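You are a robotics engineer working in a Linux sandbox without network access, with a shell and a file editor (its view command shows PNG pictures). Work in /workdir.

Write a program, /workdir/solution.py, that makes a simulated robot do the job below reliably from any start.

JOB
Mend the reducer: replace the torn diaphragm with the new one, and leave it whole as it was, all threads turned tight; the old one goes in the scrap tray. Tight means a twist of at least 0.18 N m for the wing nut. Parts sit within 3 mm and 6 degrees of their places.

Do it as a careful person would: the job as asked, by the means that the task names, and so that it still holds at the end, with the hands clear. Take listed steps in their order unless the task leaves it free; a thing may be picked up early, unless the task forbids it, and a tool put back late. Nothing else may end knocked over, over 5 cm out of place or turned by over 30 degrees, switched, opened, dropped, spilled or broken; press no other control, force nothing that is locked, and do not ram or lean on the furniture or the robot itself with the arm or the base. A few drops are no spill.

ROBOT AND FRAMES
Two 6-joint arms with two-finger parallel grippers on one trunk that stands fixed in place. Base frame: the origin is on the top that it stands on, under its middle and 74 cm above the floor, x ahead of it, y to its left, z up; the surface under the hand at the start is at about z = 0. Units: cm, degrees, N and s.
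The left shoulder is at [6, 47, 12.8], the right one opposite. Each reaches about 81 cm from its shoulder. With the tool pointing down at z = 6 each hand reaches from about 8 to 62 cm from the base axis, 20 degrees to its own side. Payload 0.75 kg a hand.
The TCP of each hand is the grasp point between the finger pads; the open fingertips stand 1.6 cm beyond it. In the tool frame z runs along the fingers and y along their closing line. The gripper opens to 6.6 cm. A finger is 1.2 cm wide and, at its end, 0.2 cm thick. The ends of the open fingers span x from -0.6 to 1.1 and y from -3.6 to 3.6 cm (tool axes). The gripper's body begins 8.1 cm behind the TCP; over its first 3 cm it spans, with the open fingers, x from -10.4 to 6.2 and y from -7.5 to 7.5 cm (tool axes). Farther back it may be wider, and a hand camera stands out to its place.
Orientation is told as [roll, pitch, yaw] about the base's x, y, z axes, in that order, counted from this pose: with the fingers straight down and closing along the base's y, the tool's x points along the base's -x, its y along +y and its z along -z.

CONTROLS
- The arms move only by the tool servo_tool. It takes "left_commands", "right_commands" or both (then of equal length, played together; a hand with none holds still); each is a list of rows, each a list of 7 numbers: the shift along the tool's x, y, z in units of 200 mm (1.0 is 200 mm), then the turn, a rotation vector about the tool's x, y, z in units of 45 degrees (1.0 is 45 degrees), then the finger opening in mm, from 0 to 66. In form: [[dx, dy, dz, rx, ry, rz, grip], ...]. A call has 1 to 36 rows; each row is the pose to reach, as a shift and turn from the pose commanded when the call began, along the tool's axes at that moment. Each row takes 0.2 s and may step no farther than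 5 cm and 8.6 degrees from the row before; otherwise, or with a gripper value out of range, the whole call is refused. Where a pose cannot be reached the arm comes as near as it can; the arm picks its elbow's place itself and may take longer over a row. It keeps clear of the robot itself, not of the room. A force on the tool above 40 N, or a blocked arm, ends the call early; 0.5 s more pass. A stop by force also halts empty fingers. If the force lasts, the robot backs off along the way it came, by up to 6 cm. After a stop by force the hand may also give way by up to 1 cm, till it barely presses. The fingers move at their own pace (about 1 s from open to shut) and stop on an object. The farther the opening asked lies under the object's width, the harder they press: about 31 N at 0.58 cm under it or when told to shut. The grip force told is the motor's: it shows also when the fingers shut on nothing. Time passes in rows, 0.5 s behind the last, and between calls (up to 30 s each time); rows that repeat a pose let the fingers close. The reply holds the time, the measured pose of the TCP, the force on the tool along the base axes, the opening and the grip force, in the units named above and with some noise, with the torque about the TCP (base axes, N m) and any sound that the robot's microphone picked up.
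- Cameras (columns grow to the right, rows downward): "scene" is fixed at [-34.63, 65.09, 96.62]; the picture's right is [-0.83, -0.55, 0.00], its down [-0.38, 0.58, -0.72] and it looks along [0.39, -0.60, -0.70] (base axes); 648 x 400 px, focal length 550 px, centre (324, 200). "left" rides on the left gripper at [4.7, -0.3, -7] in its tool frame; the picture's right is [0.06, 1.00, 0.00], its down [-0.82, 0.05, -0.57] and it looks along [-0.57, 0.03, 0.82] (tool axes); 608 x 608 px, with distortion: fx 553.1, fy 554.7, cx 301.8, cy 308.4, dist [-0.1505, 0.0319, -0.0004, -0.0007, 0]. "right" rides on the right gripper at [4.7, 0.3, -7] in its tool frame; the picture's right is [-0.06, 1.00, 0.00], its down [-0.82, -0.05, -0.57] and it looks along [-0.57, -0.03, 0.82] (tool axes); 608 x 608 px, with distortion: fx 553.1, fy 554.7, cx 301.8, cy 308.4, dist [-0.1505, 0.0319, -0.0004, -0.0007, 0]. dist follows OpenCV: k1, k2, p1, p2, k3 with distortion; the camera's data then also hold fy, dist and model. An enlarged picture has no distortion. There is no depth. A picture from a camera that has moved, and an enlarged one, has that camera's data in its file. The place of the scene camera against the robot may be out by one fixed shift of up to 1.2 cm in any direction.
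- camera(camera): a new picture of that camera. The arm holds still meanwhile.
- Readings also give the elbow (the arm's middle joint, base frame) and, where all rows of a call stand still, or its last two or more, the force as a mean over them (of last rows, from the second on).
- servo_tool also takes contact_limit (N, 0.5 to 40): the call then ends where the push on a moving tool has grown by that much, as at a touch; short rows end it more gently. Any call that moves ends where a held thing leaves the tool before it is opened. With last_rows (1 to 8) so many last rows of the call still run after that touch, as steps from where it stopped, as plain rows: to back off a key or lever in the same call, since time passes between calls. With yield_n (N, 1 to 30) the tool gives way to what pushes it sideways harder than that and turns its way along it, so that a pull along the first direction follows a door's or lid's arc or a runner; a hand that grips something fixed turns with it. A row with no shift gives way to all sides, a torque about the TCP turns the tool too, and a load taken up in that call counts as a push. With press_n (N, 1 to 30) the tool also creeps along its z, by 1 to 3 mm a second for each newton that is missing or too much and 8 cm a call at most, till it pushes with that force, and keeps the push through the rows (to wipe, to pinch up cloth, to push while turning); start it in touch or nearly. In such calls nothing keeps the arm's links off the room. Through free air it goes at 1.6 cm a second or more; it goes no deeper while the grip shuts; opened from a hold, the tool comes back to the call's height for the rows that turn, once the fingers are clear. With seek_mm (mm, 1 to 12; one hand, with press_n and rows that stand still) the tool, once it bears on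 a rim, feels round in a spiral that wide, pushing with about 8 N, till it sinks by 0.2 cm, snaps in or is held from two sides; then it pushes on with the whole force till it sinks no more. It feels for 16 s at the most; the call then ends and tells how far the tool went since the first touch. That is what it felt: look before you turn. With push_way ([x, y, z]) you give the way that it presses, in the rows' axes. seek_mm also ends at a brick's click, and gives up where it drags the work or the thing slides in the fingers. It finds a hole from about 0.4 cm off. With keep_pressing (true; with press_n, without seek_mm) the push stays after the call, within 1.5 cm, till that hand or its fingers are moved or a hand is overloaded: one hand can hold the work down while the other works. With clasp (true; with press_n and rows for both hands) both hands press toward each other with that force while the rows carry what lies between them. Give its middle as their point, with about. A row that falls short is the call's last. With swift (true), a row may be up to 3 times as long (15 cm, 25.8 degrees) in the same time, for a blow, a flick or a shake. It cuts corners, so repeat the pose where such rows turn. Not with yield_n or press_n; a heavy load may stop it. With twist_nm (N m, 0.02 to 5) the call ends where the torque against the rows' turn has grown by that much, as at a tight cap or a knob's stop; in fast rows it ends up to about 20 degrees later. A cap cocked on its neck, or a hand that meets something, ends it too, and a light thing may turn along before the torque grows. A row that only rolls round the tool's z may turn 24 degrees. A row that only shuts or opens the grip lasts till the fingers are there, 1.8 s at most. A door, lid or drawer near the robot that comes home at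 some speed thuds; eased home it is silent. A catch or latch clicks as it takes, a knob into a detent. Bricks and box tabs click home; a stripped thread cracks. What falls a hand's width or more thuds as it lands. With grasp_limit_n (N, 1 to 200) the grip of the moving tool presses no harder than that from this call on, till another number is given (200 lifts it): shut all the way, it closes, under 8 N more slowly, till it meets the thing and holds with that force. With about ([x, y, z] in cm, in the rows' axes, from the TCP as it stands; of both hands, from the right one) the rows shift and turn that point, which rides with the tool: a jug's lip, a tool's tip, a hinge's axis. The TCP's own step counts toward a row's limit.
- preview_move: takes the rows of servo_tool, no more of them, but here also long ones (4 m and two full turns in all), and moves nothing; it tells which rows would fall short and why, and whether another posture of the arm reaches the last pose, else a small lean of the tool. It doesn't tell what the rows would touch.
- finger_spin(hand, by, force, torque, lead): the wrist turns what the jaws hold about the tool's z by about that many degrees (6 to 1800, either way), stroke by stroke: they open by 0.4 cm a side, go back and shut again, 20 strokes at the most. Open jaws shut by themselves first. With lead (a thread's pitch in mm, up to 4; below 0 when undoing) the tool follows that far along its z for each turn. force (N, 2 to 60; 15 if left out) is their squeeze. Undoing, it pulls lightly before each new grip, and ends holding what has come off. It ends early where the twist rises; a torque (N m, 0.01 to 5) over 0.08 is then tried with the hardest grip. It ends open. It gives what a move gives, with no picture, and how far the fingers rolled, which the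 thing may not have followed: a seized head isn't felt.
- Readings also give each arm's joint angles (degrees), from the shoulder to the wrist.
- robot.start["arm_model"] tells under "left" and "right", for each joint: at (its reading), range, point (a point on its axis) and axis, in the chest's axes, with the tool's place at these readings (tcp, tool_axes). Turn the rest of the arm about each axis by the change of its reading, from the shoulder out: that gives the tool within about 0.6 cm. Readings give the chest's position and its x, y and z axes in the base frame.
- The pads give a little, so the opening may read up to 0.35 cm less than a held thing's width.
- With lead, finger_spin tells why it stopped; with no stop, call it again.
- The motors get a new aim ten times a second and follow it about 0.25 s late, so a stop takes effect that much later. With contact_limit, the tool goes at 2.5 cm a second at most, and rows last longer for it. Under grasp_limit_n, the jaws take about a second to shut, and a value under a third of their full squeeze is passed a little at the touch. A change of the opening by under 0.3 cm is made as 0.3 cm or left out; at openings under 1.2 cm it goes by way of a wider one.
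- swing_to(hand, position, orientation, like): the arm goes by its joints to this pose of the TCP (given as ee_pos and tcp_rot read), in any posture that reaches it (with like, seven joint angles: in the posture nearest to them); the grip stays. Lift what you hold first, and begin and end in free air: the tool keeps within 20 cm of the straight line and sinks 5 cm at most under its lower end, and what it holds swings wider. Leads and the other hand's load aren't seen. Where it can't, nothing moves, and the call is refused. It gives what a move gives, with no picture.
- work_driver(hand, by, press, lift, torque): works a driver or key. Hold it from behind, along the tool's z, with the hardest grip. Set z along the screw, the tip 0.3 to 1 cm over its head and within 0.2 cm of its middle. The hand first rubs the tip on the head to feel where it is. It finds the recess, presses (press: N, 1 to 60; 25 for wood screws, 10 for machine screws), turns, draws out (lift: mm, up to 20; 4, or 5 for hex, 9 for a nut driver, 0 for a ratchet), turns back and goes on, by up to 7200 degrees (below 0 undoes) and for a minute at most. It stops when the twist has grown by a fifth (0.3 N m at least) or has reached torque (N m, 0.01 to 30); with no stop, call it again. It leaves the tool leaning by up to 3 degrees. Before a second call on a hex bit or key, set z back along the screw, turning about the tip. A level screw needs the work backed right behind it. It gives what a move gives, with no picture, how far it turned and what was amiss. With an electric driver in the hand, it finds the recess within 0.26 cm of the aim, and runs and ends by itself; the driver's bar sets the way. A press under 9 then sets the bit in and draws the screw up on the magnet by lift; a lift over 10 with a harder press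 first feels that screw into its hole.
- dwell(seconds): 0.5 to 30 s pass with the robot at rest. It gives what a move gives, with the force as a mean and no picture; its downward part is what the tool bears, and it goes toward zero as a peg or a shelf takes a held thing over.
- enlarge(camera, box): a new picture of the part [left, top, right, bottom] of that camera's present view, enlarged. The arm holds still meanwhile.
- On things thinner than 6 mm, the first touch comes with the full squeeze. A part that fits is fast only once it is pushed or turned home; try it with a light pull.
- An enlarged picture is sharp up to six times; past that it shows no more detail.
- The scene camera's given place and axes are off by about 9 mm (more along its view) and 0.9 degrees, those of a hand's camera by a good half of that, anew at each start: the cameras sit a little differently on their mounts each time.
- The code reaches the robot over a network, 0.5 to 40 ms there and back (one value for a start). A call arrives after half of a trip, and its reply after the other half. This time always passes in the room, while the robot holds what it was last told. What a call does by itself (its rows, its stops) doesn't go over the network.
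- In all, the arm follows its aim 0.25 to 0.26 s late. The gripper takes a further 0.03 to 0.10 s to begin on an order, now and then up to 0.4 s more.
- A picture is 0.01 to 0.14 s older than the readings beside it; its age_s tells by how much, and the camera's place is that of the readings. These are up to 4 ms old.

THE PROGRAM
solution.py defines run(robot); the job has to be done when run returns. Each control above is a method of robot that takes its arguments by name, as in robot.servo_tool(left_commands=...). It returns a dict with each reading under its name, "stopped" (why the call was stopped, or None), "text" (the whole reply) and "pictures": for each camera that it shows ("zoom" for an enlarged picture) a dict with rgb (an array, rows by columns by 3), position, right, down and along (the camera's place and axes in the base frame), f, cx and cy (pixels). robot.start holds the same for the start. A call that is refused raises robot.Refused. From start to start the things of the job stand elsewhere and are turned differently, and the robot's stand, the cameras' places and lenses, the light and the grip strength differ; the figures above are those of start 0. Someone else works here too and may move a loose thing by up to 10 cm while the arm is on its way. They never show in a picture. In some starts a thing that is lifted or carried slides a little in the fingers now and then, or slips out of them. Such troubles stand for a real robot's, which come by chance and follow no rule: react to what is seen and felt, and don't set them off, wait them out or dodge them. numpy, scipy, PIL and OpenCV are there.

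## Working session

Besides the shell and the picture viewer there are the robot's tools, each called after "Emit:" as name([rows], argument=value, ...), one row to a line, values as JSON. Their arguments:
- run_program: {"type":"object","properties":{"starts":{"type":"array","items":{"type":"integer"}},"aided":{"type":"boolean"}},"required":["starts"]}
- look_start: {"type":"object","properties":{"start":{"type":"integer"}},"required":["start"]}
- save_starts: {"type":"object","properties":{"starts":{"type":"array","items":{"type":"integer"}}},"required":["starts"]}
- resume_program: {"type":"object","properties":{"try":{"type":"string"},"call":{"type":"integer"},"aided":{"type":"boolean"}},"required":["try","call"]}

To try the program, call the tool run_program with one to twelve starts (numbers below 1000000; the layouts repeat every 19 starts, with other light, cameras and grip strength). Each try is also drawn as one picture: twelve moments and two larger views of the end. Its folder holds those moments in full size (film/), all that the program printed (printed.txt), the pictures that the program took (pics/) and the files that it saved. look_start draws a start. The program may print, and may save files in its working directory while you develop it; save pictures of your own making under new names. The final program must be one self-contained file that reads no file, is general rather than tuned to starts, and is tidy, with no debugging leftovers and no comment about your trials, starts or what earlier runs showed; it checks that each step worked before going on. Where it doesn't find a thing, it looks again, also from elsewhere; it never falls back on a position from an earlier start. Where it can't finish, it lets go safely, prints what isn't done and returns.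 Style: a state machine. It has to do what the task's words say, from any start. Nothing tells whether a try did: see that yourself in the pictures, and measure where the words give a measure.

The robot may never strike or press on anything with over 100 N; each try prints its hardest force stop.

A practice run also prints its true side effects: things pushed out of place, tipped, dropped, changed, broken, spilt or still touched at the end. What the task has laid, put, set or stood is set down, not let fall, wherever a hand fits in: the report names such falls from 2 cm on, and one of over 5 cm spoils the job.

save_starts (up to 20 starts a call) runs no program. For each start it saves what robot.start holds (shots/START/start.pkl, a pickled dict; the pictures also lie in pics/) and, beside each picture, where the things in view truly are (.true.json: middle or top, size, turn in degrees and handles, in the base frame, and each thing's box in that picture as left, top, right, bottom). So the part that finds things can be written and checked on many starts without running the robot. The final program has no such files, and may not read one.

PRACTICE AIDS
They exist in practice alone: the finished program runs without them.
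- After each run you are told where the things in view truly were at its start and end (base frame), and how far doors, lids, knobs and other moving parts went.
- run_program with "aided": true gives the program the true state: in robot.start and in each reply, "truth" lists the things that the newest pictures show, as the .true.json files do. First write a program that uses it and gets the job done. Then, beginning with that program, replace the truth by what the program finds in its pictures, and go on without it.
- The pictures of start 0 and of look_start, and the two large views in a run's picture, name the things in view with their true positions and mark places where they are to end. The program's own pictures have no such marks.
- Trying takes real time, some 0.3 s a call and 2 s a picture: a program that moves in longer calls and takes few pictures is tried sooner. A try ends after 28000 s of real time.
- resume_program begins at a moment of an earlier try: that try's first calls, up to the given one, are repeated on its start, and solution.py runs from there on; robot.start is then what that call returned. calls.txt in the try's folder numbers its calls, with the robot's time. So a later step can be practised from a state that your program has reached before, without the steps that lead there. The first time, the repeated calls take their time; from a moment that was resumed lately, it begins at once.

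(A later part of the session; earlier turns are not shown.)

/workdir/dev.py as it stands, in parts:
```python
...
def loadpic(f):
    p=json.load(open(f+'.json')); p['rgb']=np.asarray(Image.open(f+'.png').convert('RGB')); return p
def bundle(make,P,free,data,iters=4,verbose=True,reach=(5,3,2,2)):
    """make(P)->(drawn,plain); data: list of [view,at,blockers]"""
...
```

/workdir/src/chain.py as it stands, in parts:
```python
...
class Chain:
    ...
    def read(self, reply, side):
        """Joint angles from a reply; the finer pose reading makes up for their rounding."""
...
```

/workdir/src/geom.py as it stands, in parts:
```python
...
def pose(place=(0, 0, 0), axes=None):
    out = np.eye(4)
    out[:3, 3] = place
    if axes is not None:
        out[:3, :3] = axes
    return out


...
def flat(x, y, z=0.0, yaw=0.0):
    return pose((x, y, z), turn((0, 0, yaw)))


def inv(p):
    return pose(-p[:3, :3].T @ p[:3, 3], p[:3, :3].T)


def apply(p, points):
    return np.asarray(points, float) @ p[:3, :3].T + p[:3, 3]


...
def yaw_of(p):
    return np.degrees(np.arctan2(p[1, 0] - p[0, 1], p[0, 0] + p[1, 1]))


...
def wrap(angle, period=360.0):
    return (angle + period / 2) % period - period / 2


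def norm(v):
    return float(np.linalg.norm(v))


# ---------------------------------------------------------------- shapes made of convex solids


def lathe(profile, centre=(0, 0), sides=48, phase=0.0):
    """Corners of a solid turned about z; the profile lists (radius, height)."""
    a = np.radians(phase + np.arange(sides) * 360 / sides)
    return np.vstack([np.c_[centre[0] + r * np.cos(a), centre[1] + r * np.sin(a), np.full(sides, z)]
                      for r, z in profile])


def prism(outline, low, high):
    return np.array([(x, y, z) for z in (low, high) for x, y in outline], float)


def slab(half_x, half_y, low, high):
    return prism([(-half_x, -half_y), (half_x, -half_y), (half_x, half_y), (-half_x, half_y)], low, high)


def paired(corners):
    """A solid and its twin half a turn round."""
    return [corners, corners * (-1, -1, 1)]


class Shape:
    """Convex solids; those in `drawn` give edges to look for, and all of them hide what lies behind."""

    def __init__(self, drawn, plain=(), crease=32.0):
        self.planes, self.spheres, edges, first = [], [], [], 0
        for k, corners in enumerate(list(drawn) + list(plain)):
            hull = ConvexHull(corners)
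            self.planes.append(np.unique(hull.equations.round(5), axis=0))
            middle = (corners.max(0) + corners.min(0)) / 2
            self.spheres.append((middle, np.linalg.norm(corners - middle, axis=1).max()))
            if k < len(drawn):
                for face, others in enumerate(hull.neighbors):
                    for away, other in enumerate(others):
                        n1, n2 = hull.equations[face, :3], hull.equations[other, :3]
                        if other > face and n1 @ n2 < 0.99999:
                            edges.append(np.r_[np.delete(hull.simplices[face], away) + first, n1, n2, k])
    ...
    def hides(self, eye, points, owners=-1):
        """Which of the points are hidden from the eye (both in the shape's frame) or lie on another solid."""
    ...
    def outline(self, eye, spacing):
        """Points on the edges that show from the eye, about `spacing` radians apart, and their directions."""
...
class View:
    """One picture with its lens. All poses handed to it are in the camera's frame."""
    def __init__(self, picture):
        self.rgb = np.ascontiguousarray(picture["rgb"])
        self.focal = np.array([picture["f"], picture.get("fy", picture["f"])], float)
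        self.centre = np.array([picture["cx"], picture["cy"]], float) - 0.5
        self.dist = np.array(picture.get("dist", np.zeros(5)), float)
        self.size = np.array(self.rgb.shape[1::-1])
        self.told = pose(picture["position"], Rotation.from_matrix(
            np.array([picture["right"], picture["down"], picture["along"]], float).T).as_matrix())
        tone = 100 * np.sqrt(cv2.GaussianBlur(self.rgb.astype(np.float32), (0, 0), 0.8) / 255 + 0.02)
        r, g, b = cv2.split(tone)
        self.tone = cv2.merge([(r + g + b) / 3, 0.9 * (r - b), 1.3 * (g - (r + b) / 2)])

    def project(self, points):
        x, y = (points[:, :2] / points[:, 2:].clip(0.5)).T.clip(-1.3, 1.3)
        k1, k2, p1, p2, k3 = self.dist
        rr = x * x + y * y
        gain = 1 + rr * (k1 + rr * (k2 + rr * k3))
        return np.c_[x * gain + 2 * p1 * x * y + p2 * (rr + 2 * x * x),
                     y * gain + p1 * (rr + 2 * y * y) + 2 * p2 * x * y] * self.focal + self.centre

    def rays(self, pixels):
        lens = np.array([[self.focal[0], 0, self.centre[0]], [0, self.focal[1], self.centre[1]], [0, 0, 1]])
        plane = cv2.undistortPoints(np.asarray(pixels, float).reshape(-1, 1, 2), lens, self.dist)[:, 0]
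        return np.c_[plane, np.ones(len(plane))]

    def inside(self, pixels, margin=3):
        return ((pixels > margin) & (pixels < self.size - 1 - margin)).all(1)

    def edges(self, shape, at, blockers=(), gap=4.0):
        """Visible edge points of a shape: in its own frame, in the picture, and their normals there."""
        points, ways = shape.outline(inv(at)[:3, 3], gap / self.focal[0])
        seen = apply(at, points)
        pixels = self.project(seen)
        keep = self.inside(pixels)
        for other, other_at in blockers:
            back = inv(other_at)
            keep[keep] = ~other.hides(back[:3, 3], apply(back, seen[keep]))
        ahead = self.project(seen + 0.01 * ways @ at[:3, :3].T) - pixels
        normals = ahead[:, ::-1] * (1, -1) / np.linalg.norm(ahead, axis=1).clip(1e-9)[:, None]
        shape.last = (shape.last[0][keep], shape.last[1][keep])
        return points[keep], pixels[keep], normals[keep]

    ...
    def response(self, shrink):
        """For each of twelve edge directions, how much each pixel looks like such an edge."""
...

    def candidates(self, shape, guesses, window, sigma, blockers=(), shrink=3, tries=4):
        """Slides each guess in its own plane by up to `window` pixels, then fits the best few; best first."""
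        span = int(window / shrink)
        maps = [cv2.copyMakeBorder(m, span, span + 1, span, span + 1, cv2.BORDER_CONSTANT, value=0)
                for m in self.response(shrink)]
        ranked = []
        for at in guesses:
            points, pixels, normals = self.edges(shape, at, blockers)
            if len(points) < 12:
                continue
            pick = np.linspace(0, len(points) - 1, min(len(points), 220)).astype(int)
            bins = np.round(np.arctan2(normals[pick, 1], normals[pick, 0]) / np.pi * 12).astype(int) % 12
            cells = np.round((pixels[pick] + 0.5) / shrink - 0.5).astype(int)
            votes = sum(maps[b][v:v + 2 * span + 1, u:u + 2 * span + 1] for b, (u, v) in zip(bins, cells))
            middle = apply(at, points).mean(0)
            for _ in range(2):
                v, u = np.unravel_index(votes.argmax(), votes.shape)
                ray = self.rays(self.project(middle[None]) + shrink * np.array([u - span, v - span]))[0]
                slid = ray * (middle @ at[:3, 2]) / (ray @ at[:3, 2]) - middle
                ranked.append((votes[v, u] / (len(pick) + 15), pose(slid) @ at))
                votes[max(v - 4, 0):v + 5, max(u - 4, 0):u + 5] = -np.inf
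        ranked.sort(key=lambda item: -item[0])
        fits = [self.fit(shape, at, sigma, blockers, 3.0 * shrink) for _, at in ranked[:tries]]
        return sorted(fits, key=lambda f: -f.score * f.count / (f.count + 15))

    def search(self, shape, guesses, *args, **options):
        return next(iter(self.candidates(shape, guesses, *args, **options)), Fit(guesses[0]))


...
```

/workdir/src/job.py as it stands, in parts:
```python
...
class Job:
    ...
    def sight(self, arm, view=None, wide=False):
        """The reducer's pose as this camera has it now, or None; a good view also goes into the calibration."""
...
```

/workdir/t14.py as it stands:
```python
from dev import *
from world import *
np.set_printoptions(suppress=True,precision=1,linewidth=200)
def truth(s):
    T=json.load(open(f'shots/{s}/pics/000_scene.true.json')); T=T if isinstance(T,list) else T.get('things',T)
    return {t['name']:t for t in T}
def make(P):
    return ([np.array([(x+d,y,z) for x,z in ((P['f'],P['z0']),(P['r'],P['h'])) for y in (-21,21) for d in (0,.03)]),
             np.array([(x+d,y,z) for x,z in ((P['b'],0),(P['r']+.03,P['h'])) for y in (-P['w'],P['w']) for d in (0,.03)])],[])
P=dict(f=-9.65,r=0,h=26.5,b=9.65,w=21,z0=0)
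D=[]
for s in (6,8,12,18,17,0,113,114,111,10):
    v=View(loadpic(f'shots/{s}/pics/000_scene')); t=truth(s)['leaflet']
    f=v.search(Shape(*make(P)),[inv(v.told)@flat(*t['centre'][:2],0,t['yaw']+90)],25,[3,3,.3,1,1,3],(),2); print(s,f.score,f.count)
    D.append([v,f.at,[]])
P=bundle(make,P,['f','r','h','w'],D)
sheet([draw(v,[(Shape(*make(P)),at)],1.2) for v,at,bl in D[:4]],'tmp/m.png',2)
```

View /workdir/tmp/m.png

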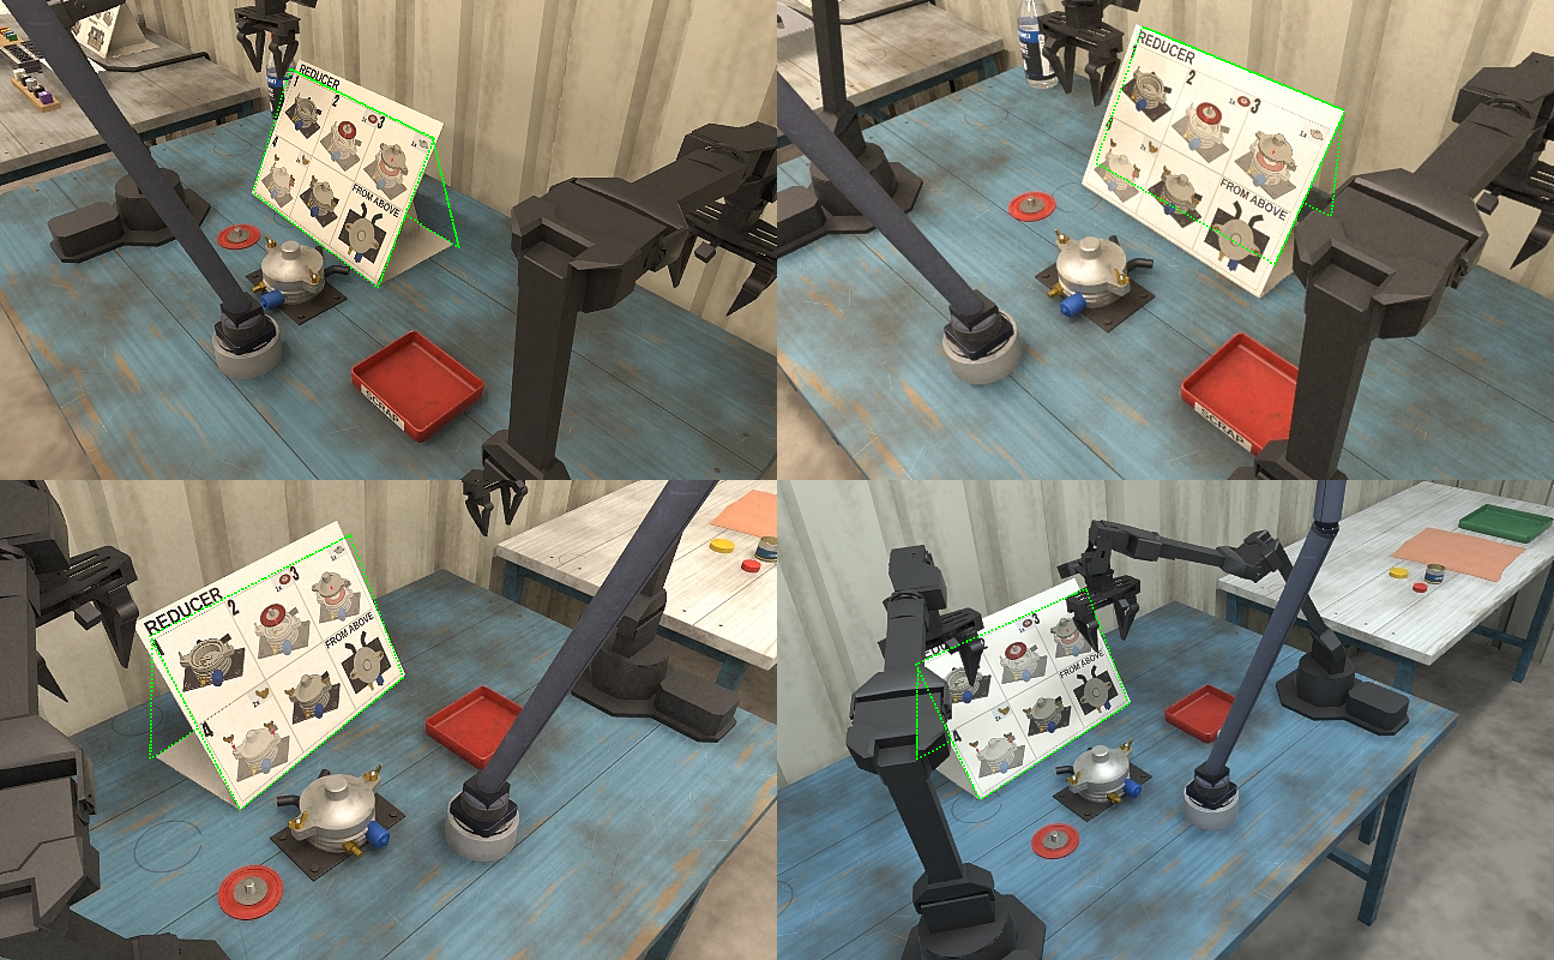

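```bash
cd /workdir; python3 - <<'E'
s=open('t14.py').read()
a=s.index("def make"); b=s.index("D=[]")
s=s[:a]+'''def make(P):
    return ([np.array([(x+d,y,z) for x,z in ((-9.65,0),(P['r'],P['h'])) for y in (-21,21) for d in (0,.03)]),
             prism([(x,y) for x in (-9.6,P['b']) for y in (-21,21)],0,.03)],[])
P=dict(r=0.5,h=26.5,b=9.65)
'''+s[b:]
s=s.replace("['f','r','h','w']","['r','h','b']").replace("P=bundle(make,P,","""
for r in (-2,-1,0,1,2,3,4,5):
    sh=Shape(*make(dict(P,r=r))); F=[v.search(sh,[inv(v.told)@flat(*t['centre'][:2],0,t['yaw']+90)],25,[3,3,.3,1,1,3],(),2) for v,t in VT]
    print(r,np.round([f.score for f in F],2))
P=bundle(make,P,""").replace("D=[]","D=[];VT=[]").replace("D.append(","VT.append((v,t)); D.append(")
open('t14.py','w').write(s)
E
python3 t14.py | tail -12
```

```text
-2 [0.5 0.4 0.4 0.5 0.5 0.4 0.7 0.4 0.5 0.4]
-1 [0.5 0.5 0.5 0.5 0.5 0.4 0.6 0.4 0.6 0.4]
0 [0.6 0.5 0.5 0.5 0.5 0.4 0.7 0.4 0.6 0.4]
1 [0.5 0.5 0.6 0.4 0.5 0.4 0.7 0.4 0.6 0.4]
2 [0.5 0.5 0.7 0.4 0.6 0.4 0.7 0.3 0.6 0.5]
3 [0.5 0.6 0.7 0.5 0.6 0.4 0.8 0.3 0.6 0.5]
4 [0.7 0.6 0.9 0.7 0.7 0.4 0.8 0.4 0.7 0.6]
5 [0.9 0.6 0.9 0.6 0.7 0.6 0.9 0.5 0.7 0.5]
0 median 0.281 {'r': 0.786, 'h': 26.187, 'b': 9.78}
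1 median 0.199 {'r': 1.15, 'h': 25.661, 'b': 9.34}
2 median 0.133 {'r': 1.382, 'h': 25.34, 'b': 8.997}
3 median 0.133 {'r': 1.57, 'h': 25.085, 'b': 8.793}
```

View /workdir/tmp/m.png

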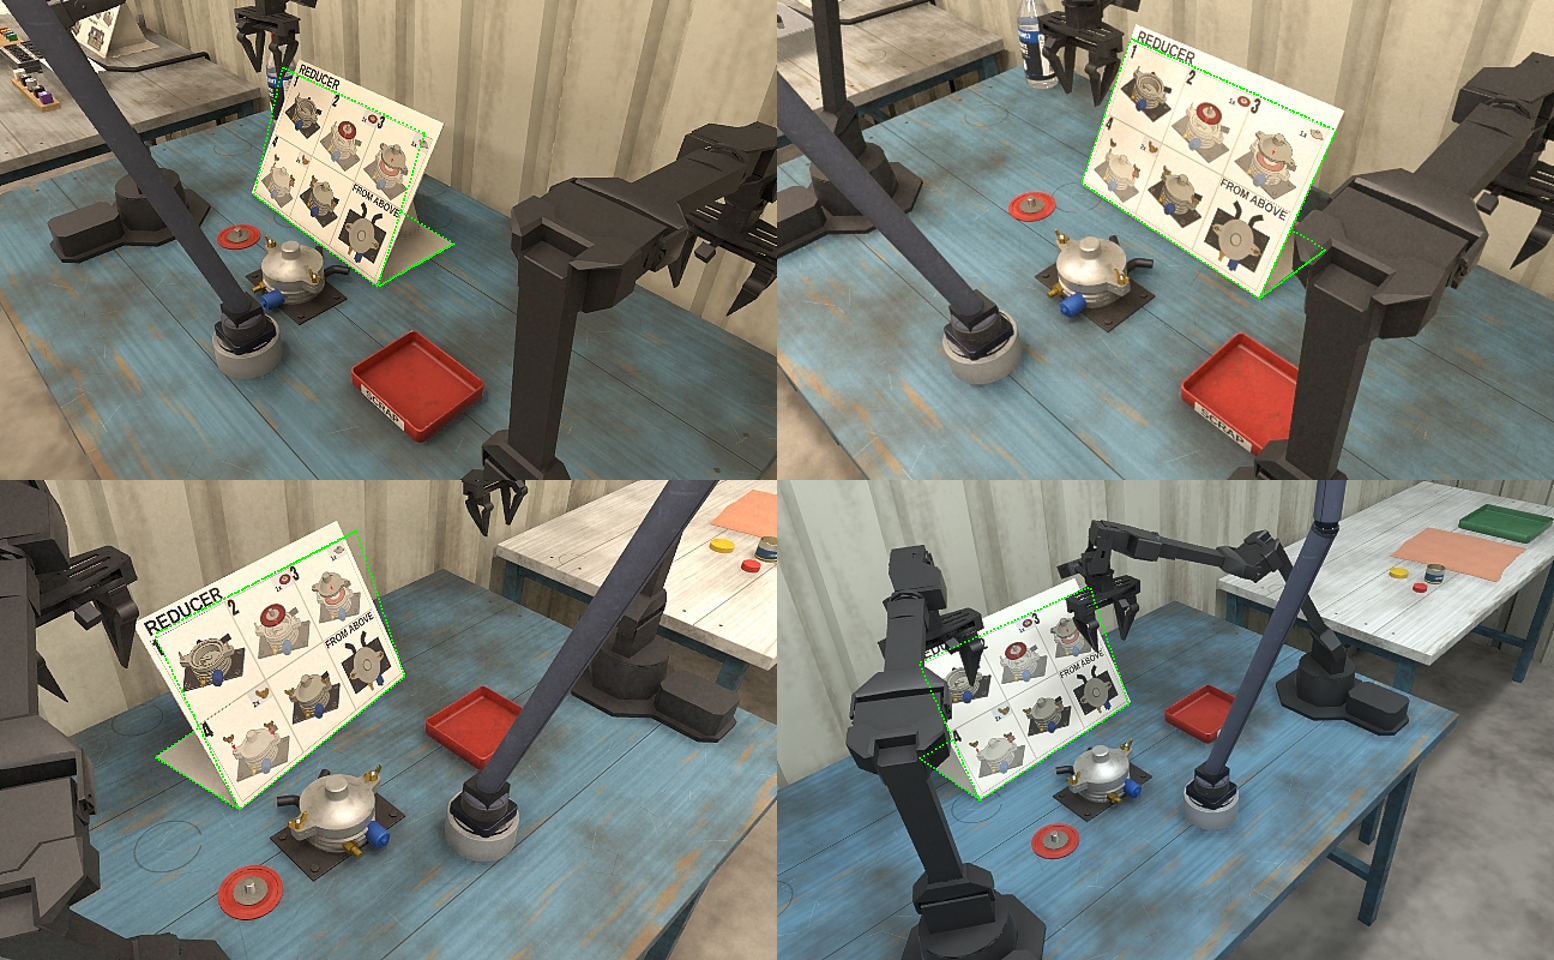

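```bash
cd /workdir; sed -i "s/P=dict(r=0.5,h=26.5,b=9.65)/P=dict(r=5,h=26.5,b=9.65)/; s/for r in (-2,-1,0,1,2,3,4,5)/for r in ()/" t14.py; python3 t14.py | tail -3
python3 - <<'E'
s=open('src/geom.py').read()
s=s.replace('''    """Convex solids; those in `drawn` give edges to look for, and all of them hide what lies behind."""

    def __init__(self, drawn, plain=(), crease=32.0):
''','''    """Convex solids; those in `drawn` give edges to look for, and all of them hide what lies behind.

    The points in `patch` lie on its surface where that has the named colour."""

    def __init__(self, drawn, plain=(), colour=None, patch=None, crease=32.0):
        self.colour, self.patch = colour, patch
''')
s=s.replace('''        tone = 100 * np.sqrt(cv2.GaussianBlur(self.rgb.astype(np.float32), (0, 0), 0.8) / 255 + 0.02)
        r, g, b = cv2.split(tone)
        self.tone = cv2.merge([(r + g + b) / 3, 0.9 * (r - b), 1.3 * (g - (r + b) / 2)])
''','''        self.smooth = cv2.GaussianBlur(self.rgb.astype(np.float32), (0, 0), 0.8)
        r, g, b = cv2.split(100 * np.sqrt(self.smooth / 255 + 0.02))
        self.tone = cv2.merge([(r + g + b) / 3, 0.9 * (r - b), 1.3 * (g - (r + b) / 2)])

    def coloured(self, name):
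        """How much each pixel has the colour, from 0 to 1."""
        r, g, b = cv2.split(self.smooth)
        if name == "red":
            return ramp((r - np.maximum(g, b)) / (r + 20), 0.2, 0.35)
        if name == "blue":
            return ramp((b - np.maximum(r, g)) / (b + 20), 0.2, 0.35)
        if name == "brass":
            return ramp((g - b) / (r + 20), 0.18, 0.32) * ramp(r - g, -5, 5)
        if name == "pale":
            return ramp(r / np.percentile(r, 97), 0.45, 0.7) * ramp(g / (r + 1), 0.6, 0.75)
        return ramp(np.maximum(r, b), 150, 110) * ramp(np.abs(r - b) / (r + b + 20), 0.25, 0.15)
''')
s=s.replace('''def norm(v):
    return float(np.linalg.norm(v))
''','''def norm(v):
    return float(np.linalg.norm(v))


def ramp(value, none, full):
    return np.clip((value - none) / (full - none), 0, 1)
''')
s=s.replace('''    def edges(self, shape, at, blockers=(), gap=4.0):
        """Visible edge points of a shape: in its own frame, in the picture, and their normals there."""
        points, ways = shape.outline(inv(at)[:3, 3], gap / self.focal[0])
        seen = apply(at, points)
        pixels = self.project(seen)
        keep = self.inside(pixels)
        for other, other_at in blockers:
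            back = inv(other_at)
            keep[keep] = ~other.hides(back[:3, 3], apply(back, seen[keep]))
''','''    def shown(self, points, blockers):
        """The points' pixels, and which of them are in plain sight."""
        pixels = self.project(points)
        keep = self.inside(pixels)
        for other, other_at in blockers:
            back = inv(other_at)
            keep[keep] = ~other.hides(back[:3, 3], apply(back, points[keep]))
        return pixels, keep

    def patch(self, shape, at, blockers):
        """The pixels that should have the shape's colour."""
        if shape.colour is None:
            return np.zeros((0, 2), int)
        pixels, keep = self.shown(apply(at, shape.patch), [*blockers, (shape, at)])
        return np.round(pixels[keep]).astype(int)

    def edges(self, shape, at, blockers=(), gap=4.0):
        """Visible edge points of a shape: in its own frame, in the picture, and their normals there."""
        points, ways = shape.outline(inv(at)[:3, 3], gap / self.focal[0])
        seen = apply(at, points)
        pixels, keep = self.shown(seen, blockers)
''')
a=s.index("    def candidates(self")
new='''    def search(self, shape, guesses, window, sigma, blockers=(), shrink=3, tries=4):
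        """Slides each guess in its own plane by up to `window` pixels, then fits the best few and keeps the best."""
        span, colour = int(window / shrink), self.coloured(shape.colour)
        maps = self.response(shrink) + [cv2.resize(colour, None, fx=1 / shrink, fy=1 / shrink, interpolation=cv2.INTER_AREA)]
        maps = [cv2.copyMakeBorder(m, span, span + 1, span, span + 1, cv2.BORDER_CONSTANT, value=0) for m in maps]

        def tally(kinds, pixels):
            cells = np.round((pixels + 0.5) / shrink - 0.5).astype(int)
            return sum(maps[k][v:v + 2 * span + 1, u:u + 2 * span + 1] for k, (u, v) in zip(kinds, cells))

        ranked = []
        for at in guesses:
            points, pixels, normals = self.edges(shape, at, blockers)
            if len(points) < 12:
                continue
            pick = np.linspace(0, len(points) - 1, min(len(points), 220)).astype(int)
            bins = np.round(np.arctan2(normals[pick, 1], normals[pick, 0]) / np.pi * 12).astype(int) % 12
            patch = self.patch(shape, at, blockers)
            votes = tally(bins, pixels[pick]) / (len(pick) + 15) * (1 + 2 * tally([12] * len(patch), patch) / (len(patch) + 1))
            middle = apply(at, points).mean(0)
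            for _ in range(2):
                v, u = np.unravel_index(votes.argmax(), votes.shape)
                ray = self.rays(self.project(middle[None]) + shrink * np.array([u - span, v - span]))[0]
                ranked.append((votes[v, u], pose(ray * (middle @ at[:3, 2]) / (ray @ at[:3, 2]) - middle) @ at))
                votes[max(v - 4, 0):v + 5, max(u - 4, 0):u + 5] = -np.inf
        ranked.sort(key=lambda item: -item[0])
        fits = [self.fit(shape, at, sigma, blockers, 3.0 * shrink) for _, at in ranked[:tries]]
        for fit in fits:
            u, v = self.patch(shape, fit.at, blockers).T
            fit.colour = float(colour[v, u].mean()) if len(u) else 0.5 if shape.colour else 1.0
        return max(fits, key=lambda fit: fit.merit, default=Fit(np.eye(4)))


class Fit:
    """A shape's pose in a picture, the share of its edges that were found, their number, and its certainty."""

    def __init__(self, at, score=0.0, count=0, info=None):
        self.at, self.score, self.count, self.colour = at, score, count, 1.0
        self.info = np.zeros((6, 6)) if info is None else info

    @property
    def merit(self):
        return self.score * self.count / (self.count + 15) * (0.4 + 0.6 * min(1.0, self.colour / 0.7))
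'''
open('src/geom.py','w').write(s[:a]+new)
E
cat > src/models.py <<'E'
from geom import *

# ---------------------------------------------------------------- the parts (own frames: origin under the middle, z up)

STUD_Y, STUD_TOP = 6.6, 7.1
SEAT_Z, FLANGE_Z, LUG_TOP = 4.6, 5.0, 5.6       # where diaphragm, cover and nuts rest
THREAD_TOP, PITCH = 6.23, 0.1                   # where a nut rests before its thread takes
TRAY_FLOOR, LEAFLET_TOP = 0.4, 26.5


def along_x(corners, y, z):
    """A turned solid laid over, so that its axis points along -x."""
    return np.c_[-corners[:, 2], corners[:, 0] + y, corners[:, 1] + z]


def ring(radius, z, centre=(0, 0), sides=48):
    """A wafer that only adds a round edge."""
    return lathe([(radius, z), (radius, z + 0.012)], centre, sides)


def rounded(half_x, half_y, radius, low, high):
    return prism([(x * (half_x - radius + radius * np.cos(a)), y * (half_y - radius + radius * np.sin(a)))
                  for x in (-1, 1) for y in (-1, 1) for a in np.radians([0, 30, 60, 90])], low, high)


def lugs(low, high):
    a = np.radians(np.linspace(16, 90, 5))
    side = [(1.67, 4.55)] + list(zip(0.43 + 0.6 * np.cos(a), 6.89 + 0.6 * np.sin(a)))
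    return paired(prism(side + [(-x, y) for x, y in side], low, high))


def base_solids():
    bolts = [lathe([(0.61, 0.3), (0.61, 0.74)], (x, y), 6, 30) for x in (-3.7, 3.7) for y in (-7.2, 7.2)]
    studs = paired(lathe([(0.3, 4.9), (0.3, STUD_TOP - 0.15), (0.19, STUD_TOP)], (0, STUD_Y), 14))
    solenoid = along_x(lathe([(1.34, 4), (1.34, 7.0), (1.15, 7.2)], sides=20), -2.0, 1.9)
    return [slab(4.99, 8.48, 0, 0.37), *bolts, *studs, solenoid]


def cover_solids(low):
    return [lathe([(5.2, low), (5.2, 0.6), (4.0, 1.3), (1.6, 2.3)], sides=64), *lugs(low, 0.6),
            lathe([(1.59, 2.0), (1.59, 4.0), (1.4, 4.2)], sides=36)]


def nut_solids():
    wing = [(0.5, 0.12), (1.15, 0.36), (1.55, 1.08), (1.46, 1.59), (1.04, 1.67), (0.5, 0.83)]
    return [lathe([(0.7, 0), (0.7, 0.85)], sides=24), ring(0.335, 0.85, sides=16),
            *paired(np.array([(x, y, z) for y, z in wing for x in (-0.14, 0.14)]))]


def diaphragm(colour):
    solids = [lathe([(4.2, 0), (4.2, 0.24)], sides=64), ring(2.21, 0.4),
              lathe([(0.61, 0.4), (0.61, 2.05), (0.56, 2.1)], sides=24)]
    return Shape(solids, [], colour, lathe([(2.8, 0.3), (3.7, 0.3)], sides=12))


def leaflet():
    sheet = np.array([(x + thick, y, z) for x, z in ((-9.65, 0), (4.9, LEAFLET_TOP)) for y in (-21, 21) for thick in (0, 0.03)])
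    margins = [(-9.75 + 14.55 * part, y, LEAFLET_TOP * part) for part in np.linspace(0.04, 0.96, 7) for y in (-19.7, -6.5, 6.5, 19.7)]
    return Shape([sheet, slab(9.6, 21, 0, 0.03)], [], "pale", np.array(margins))


def fingers(gap):
    """Both fingers in the tool's frame."""
    corners = [(0.83, 0, 1.64), (0.83, 0.13, 1.64), (-0.18, 0, 1.7), (-0.18, 0.13, 1.7),
               (1.97, 0.6, -4.36), (1.97, 2.98, -4.36), (-2.64, 0.68, -4.3), (-2.64, 2.98, -4.3)]
    return Shape([(np.array(corners) + (0, gap / 2, 0)) * (1, side, 1) for side in (-1, 1)], crease=170)


BODY_FILL = [lathe([(4.9, 0.4), (4.9, 3.9)], sides=24),
             along_x(lathe([(0.8, 4), (0.8, 5.7), (0.45, 7.2)], sides=8), 2.1, 2.4)]
SOLENOID = along_x(lathe([(1.4, 5.9), (1.4, 6.6)], sides=8), -2.0, 1.9)
CLOSED = Shape(base_solids() + [c + (0, 0, FLANGE_Z) for c in cover_solids(-1.0)], BODY_FILL, "blue", SOLENOID)
OPEN = Shape(base_solids() + [lathe([(5.2, 4.15), (5.2, FLANGE_Z)], sides=64), *lugs(3.8, FLANGE_Z),
                              ring(4.43, FLANGE_Z, sides=64)], BODY_FILL, "blue", SOLENOID)
COVER = Shape(cover_solids(0.0) + paired(ring(0.36, 0.6, (0, STUD_Y), 16)), [], "pale", lathe([(4.6, 1.05), (3.0, 1.8)], sides=10))
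NUT = Shape(nut_solids(), [], "brass", np.vstack([lathe([(0.52, 0.88), (0.73, 0.45)], sides=10),
                                                  [(x, y, 1.0) for x in (-0.16, 0.16) for y in (-1.1, 1.1)]]))
TORN, FRESH, LEAFLET = diaphragm("dark"), diaphragm("red"), leaflet()
TRAY = Shape([rounded(6.47, 7.47, 1.0, 0, 2.65), rounded(6.23, 7.23, 0.8, 2.65, 2.662)], [], "red",
             np.array([(x, y, 2.7) for x in (-5.2, -2, 2, 5.2) for y in (-6.2, -2, 2, 6.2)]))
E
cat > t13.py <<'E'
from dev import *
from models import *
import time
np.set_printoptions(suppress=True,precision=1,linewidth=200)
MAST = Shape([], [lathe([(5.0, 0), (5.0, 6), (3.5, 11)], sides=12),
                  np.vstack([lathe([(2.8, 10)], sides=8), lathe([(2.8, 60)], (-14, 0), 8)])])
def truth(s):
    T=json.load(open(f'shots/{s}/pics/000_scene.true.json')); T=T if isinstance(T,list) else T.get('things',T)
    return {t['name']:t for t in T}
def scan(v,shape,xs,ys,yaws,step,shrink,tries,bl=()):
    back=inv(v.told)
    G=[back@flat(x,y,0,a) for x in np.arange(*xs,step) for y in np.arange(*ys,step) for a in yaws]
    G=[g for g in G if v.inside(v.project(g[None,:3,3]),-20)[0]]
    win=0.65*step*v.focal[0]/min(g[2,3] for g in G)
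    return v.search(shape,G,win,[3,3,.1,.3,.3,10],[(MAST,back),*bl],shrink,tries)
for s in list(range(19))+list(range(100,120)):
    if s%2!=int(sys.argv[1]): continue
    v=View(loadpic(f'shots/{s}/pics/000_scene')); T=truth(s); out=[]; bl=[]
    for sh,name,args in ((CLOSED,'reducer cover',((6,50),(-30,35),range(0,360,15),14,2,12)),(LEAFLET,'leaflet',((30,70),(-24,36),range(-48,49,8),10,3,12)),(TRAY,'scrap tray',((0,50),(-50,50),range(0,180,15),14,2,12)),(FRESH,'new diaphragm',((0,50),(-50,50),[0],10,1,12))):
        f=scan(v,sh,*args,bl); at=v.told@f.at; tr=T.get(name); bl.append((sh,f.at))
        e=at[:2,3]-(tr['centre'][:2] if tr else 0)
        if sh is CLOSED: e0=e.copy()
        else: e=e-e0
        out.append('%.2f (%.2f/%d c%.1f) %s %4.0f'%(f.merit,f.score,f.count,f.colour,e,wrap(yaw_of(at)-(tr['yaw'] if tr else 0)-90,360 if sh is CLOSED else 180)))
    print(s,' | '.join(out),flush=True)
E
python3 t13.py 0 > tmp/a.txt & python3 t13.py 1 > tmp/b.txt; wait; sort -n tmp/a.txt tmp/b.txt
```

```text
1 median 0.088 {'r': 5.07, 'h': 26.152, 'b': 9.717}
2 median 0.076 {'r': 5.073, 'h': 26.156, 'b': 9.724}
3 median 0.078 {'r': 5.073, 'h': 26.159, 'b': 9.729}
0 0.57 (0.70/180 c0.6) [1.1 1.2]    0 | 0.41 (0.46/252 c0.6) [ 0.5 -0. ]    0 | 0.60 (0.71/82 c1.0) [ 0.2 -0.1]    1 | 0.74 (0.90/72 c1.0) [ 0.  -0.1]   12
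1 0.68 (0.74/169 c0.7) [ 3.7 -2.4]    1 | 0.62 (0.66/228 c0.9) [0.5 0.4]    2 | 0.55 (0.69/58 c1.0) [ 0.8 -0.7]    1 | 0.72 (0.89/67 c1.0) [-0.5 -0.1]   89
2 0.54 (0.67/174 c0.6) [-0.4  1.4]    1 | 0.49 (0.52/246 c0.7) [-0.8 -0. ]    1 | 0.59 (0.67/116 c1.0) [0.2 1. ]    0 | 0.67 (0.81/73 c1.0) [ 0.  -0.6]  -56
3 0.51 (0.69/187 c0.5) [-0.2 -0.7]   -0 | 0.50 (0.54/218 c0.8) [ 0.3 -1.1]   -1 | 0.59 (0.67/112 c1.0) [-0.2 -0.7]   -1 | 0.74 (0.87/81 c1.0) [0.1 0.3]  -18
4 0.57 (0.71/192 c0.5) [1.4 0.7]    0 | 0.54 (0.57/233 c0.7) [ 0.1 -0.1]    1 | 0.61 (0.68/122 c1.0) [0.1 0.7]    1 | 0.76 (0.89/83 c1.0) [ 0.2 -0.3]   13
5 0.50 (0.63/213 c0.5) [-0.3  0.5]    2 | 0.43 (0.45/300 c0.7) [-0.8  0.4]    3 | 0.57 (0.69/68 c1.0) [0.3 0.7]    2 | 0.69 (0.80/92 c1.0) [-0.1 -0.6]   60
6 0.51 (0.66/149 c0.5) [0.1 0. ]   -1 | 0.70 (0.74/244 c0.9) [1.3 0.7]   -2 | 0.65 (0.70/171 c1.0) [ 0.1 -0.1]    0 | 0.65 (0.85/49 c1.0) [0.3 0.6]  -20
7 0.53 (0.71/197 c0.5) [ 0.4 -0.7]   -1 | 0.57 (0.60/268 c0.8) [0.4 0.2]   -1 | 0.57 (0.62/178 c1.0) [-0.1  0.3]   -0 | 0.70 (0.86/65 c1.0) [ 0.2 -0.3]  -72
8 0.49 (0.58/201 c0.6) [0.8 0.3]   -0 | 0.62 (0.65/290 c0.9) [2.8 0.2]   -1 | 0.46 (0.49/188 c0.9) [ 0.1 -0.4]   -0 | 0.71 (0.88/62 c1.0) [0.5 1.1]  -90
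9 0.63 (0.73/215 c0.6) [ 1.6 -0.2]    0 | 0.46 (0.48/314 c0.7) [0.7 0.4]    1 | 0.55 (0.60/182 c1.0) [0.4 0. ]    0 | 0.71 (0.89/58 c1.0) [-0.2 -0.2]  -43
10 0.55 (0.66/172 c0.6) [-3.4  0.3]    1 | 0.42 (0.44/265 c0.8) [ 0.  -0.4]    2 | 0.59 (0.71/70 c1.0) [-0.2  0.7]   -0 | 0.68 (0.80/91 c1.0) [ 0.7 -0.5]  -25
11 0.47 (0.54/179 c0.6) [-2.8 -0.9]   -0 | 0.37 (0.43/265 c0.6) [-2.6 -2.4]    1 | 0.44 (0.48/162 c1.0) [-0.1  1.1]    0 | 0.59 (0.73/61 c0.9) [-0.6 -1. ]    4
12 0.60 (0.73/232 c0.6) [0.5 0.5]    1 | 0.89 (0.94/306 c1.0) [ 0.7 -0.1]    0 | 0.62 (0.73/87 c1.0) [0.6 0. ]   -0 | 0.77 (0.89/95 c1.0) [-0.1 -0.2]   33
13 0.48 (0.70/74 c0.5) [-1.9  0.3]    0 | 0.73 (0.79/206 c1.0) [46.4  6.1]   86 | 0.63 (0.71/123 c1.0) [0.3 0.1]    0 | 0.63 (0.86/42 c0.9) [-0.   0.2]   21
14 0.52 (0.72/207 c0.4) [-1.6 -1.1]   -0 | 0.71 (0.74/339 c0.8) [ 0.5 -0.5]   -0 | 0.34 (0.52/84 c0.4) [-0.  -0.1]    0 | 0.76 (0.88/100 c1.0) [ 0.2 -0.2]  -48
15 0.67 (0.72/224 c0.7) [1.4 0.3]   -1 | 0.46 (0.52/284 c0.6) [ 1.1 -0.3]   -2 | 0.62 (0.68/142 c1.0) [-0.3  0.1]   -1 | 0.78 (0.90/94 c1.0) [0.  0.2]  -45
16 0.47 (0.78/173 c0.3) [-0.6 -0.4]   -0 | 0.41 (0.49/248 c0.6) [ 0.1 -0.3]   -0 | 0.62 (0.70/110 c1.0) [-0.1  0.1]   -0 | 0.75 (0.90/75 c1.0) [ 0.  -0.1]  -85
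17 0.53 (0.70/202 c0.5) [-0.7  1.9]   -1 | 0.55 (0.58/304 c0.8) [ 0.7 -0.9]   -1 | 0.53 (0.63/76 c1.0) [-0.6  1.3]   -1 | 0.74 (0.86/92 c1.0) [ 0.6 -0.4]  -48
18 0.65 (0.71/169 c0.7) [0.3 1.1]    2 | 0.50 (0.53/243 c0.8) [0.1 0.1]    2 | 0.57 (0.69/72 c1.0) [0.5 0.4]    0 | 0.68 (0.83/70 c1.0) [-0.  -0.3]   78
100 0.50 (0.64/241 c0.5) [-0.2 -0.2]    0 | 0.60 (0.74/103 c0.6) [ 0.8 -0.1]    1 | 0.44 (0.48/178 c1.0) [ 0.4 -0.7]   -0 | 0.72 (0.85/84 c1.0) [-0.1  0.5]   61
101 0.55 (0.74/186 c0.5) [-0.2  1.1]   -1 | 0.72 (0.76/275 c0.9) [ 0.3 -0.4]   -1 | 0.63 (0.71/114 c1.0) [-0.4  0.4]   -1 | 0.74 (0.90/71 c1.0) [ 0.3 -0.1]  -20
102 0.48 (0.71/206 c0.4) [ 0.1 -1.3]    1 | 0.44 (0.48/300 c0.6) [ 0.5 -0.4]    2 | 0.54 (0.61/125 c1.0) [ 0.4 -1. ]    0 | 0.76 (0.89/88 c1.0) [-0.2  0.2]  -71
103 0.56 (0.67/220 c0.6) [-1.5  1.8]    1 | 0.46 (0.48/318 c0.8) [-0.1  0.1]    1 | 0.62 (0.69/133 c1.0) [ 0.4 -0.1]    2 | 0.71 (0.82/92 c1.0) [-0.5 -0.1]  -90
104 0.48 (0.55/195 c0.6) [-1.1 -1.3]   -1 | 0.27 (0.30/224 c0.7) [ 2.6 13.9]  -47 | 0.51 (0.56/179 c0.9) [0.6 0.8]   -1 | 0.13 (0.56/20 c0.0) [ 10.  -44.1]  -43
105 0.60 (0.73/144 c0.6) [-0.1  2.5]   -0 | 0.50 (0.60/215 c0.6) [0.2 0.5]    1 | 0.45 (0.51/132 c0.8) [0.2 0.1]    1 | 0.27 (0.73/13 c0.5) [-0.2 -0.4]  -26
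106 0.47 (0.59/192 c0.5) [ 0.7 -2.4]   -1 | 0.37 (0.39/273 c0.7) [-0.4  0.7]    0 | 0.49 (0.52/188 c1.0) [0.1 0.8]    1 | 0.61 (0.76/59 c1.0) [-0.2 -0.8]    4
107 0.54 (0.66/163 c0.6) [-0.4  0.1]   -0 | 0.52 (0.54/294 c0.8) [39.5  3.9]  -80 | 0.40 (0.43/173 c0.8) [0.3 0.5]    0 | 0.69 (0.92/45 c0.9) [ 0. -0.]   33
108 0.52 (0.67/193 c0.5) [-0.9  1.6]   -0 | 0.82 (0.86/284 c1.0) [ 0.2 -0. ]   -0 | 0.50 (0.54/173 c1.0) [-0.1  0.1]   -1 | 0.70 (0.86/67 c1.0) [0.  0.2]   21
109 0.62 (0.75/184 c0.6) [-1.4  0.2]    0 | 0.48 (0.51/266 c0.7) [0.5 0. ]    0 | 0.54 (0.65/77 c1.0) [-1.1 -0.1]    0 | 0.74 (0.89/70 c1.0) [ 0.  -0.1]  -48
110 0.55 (0.63/205 c0.6) [-0.1 -0.3]    0 | 0.39 (0.41/300 c0.7) [0.6 0.2]    0 | 0.61 (0.68/132 c1.0) [ 0.3 -0.8]   -0 | 0.75 (0.87/96 c1.0) [-0.1  0.2]  -45
111 0.55 (0.69/199 c0.5) [-1.4  0.7]    0 | 0.56 (0.59/279 c0.9) [-0.2 -0.4]    0 | 0.57 (0.72/55 c1.0) [-0.1  0.7]    0 | 0.69 (0.81/85 c1.0) [ 0.2 -0.5]  -85
112 0.68 (0.73/199 c0.8) [-1.  -0.8]    0 | 0.37 (0.42/296 c0.6) [ 0.5 -0. ]   -0 | 0.63 (0.75/80 c1.0) [-1.1  1.5]   -0 | 0.77 (0.91/85 c1.0) [-0.1  0.1]  -48
113 0.61 (0.73/211 c0.6) [-0.6  0.8]   -1 | 0.62 (0.66/295 c1.0) [-0.3 -0.7]   -2 | 0.57 (0.66/96 c1.0) [-0.7  0.9]   -0 | 0.75 (0.88/85 c1.0) [ 0.5 -0.1]   79
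114 0.62 (0.77/223 c0.5) [-0.5  0.3]   -1 | 0.42 (0.44/308 c0.7) [ 0.2 -0.5]   -1 | 0.64 (0.72/132 c1.0) [-0.4  0.2]   -1 | 0.77 (0.90/89 c1.0) [ 0.2 -0.1]   12
115 0.53 (0.57/194 c0.7) [-2.6 -0.1]    0 | 0.48 (0.50/310 c0.8) [-0.3 -0.9]   -0 | 0.42 (0.56/80 c0.6) [-0.4  1.3]    3 | 0.59 (0.68/98 c1.0) [ 0.3 -1.1]   89
116 0.54 (0.71/132 c0.5) [-0.2  1.5]    0 | 0.83 (0.90/188 c0.7) [-0.  -0.5]   -0 | 0.51 (0.59/89 c1.0) [-0.3  0.7]   -2 | 0.68 (0.87/55 c1.0) [ 0.2 -0.2]  -56
117 0.48 (0.66/143 c0.5) [1.1 1.6]    0 | 0.54 (0.57/287 c0.8) [ 1.  -0.1]   -0 | 0.64 (0.70/157 c1.0) [ 0.3 -0.1]   -0 | 0.72 (0.88/68 c1.0) [-0.   0.3]  -18
118 0.39 (0.56/147 c0.4) [-1.2 -4.4]   -1 | 0.59 (0.63/239 c0.8) [ 2.2 -0.1]    1 | 0.32 (0.44/96 c0.5) [6.2 1.7]    5 | 0.51 (0.63/73 c0.7) [-0.2  0.3]   13
119 0.54 (0.68/196 c0.5) [1.1 1.3]    1 | 0.45 (0.51/280 c0.6) [0.  0.1]    2 | 0.61 (0.69/119 c1.0) [0.5 0.4]    1 | 0.71 (0.83/88 c1.0) [-0.2 -0.5]   60
```

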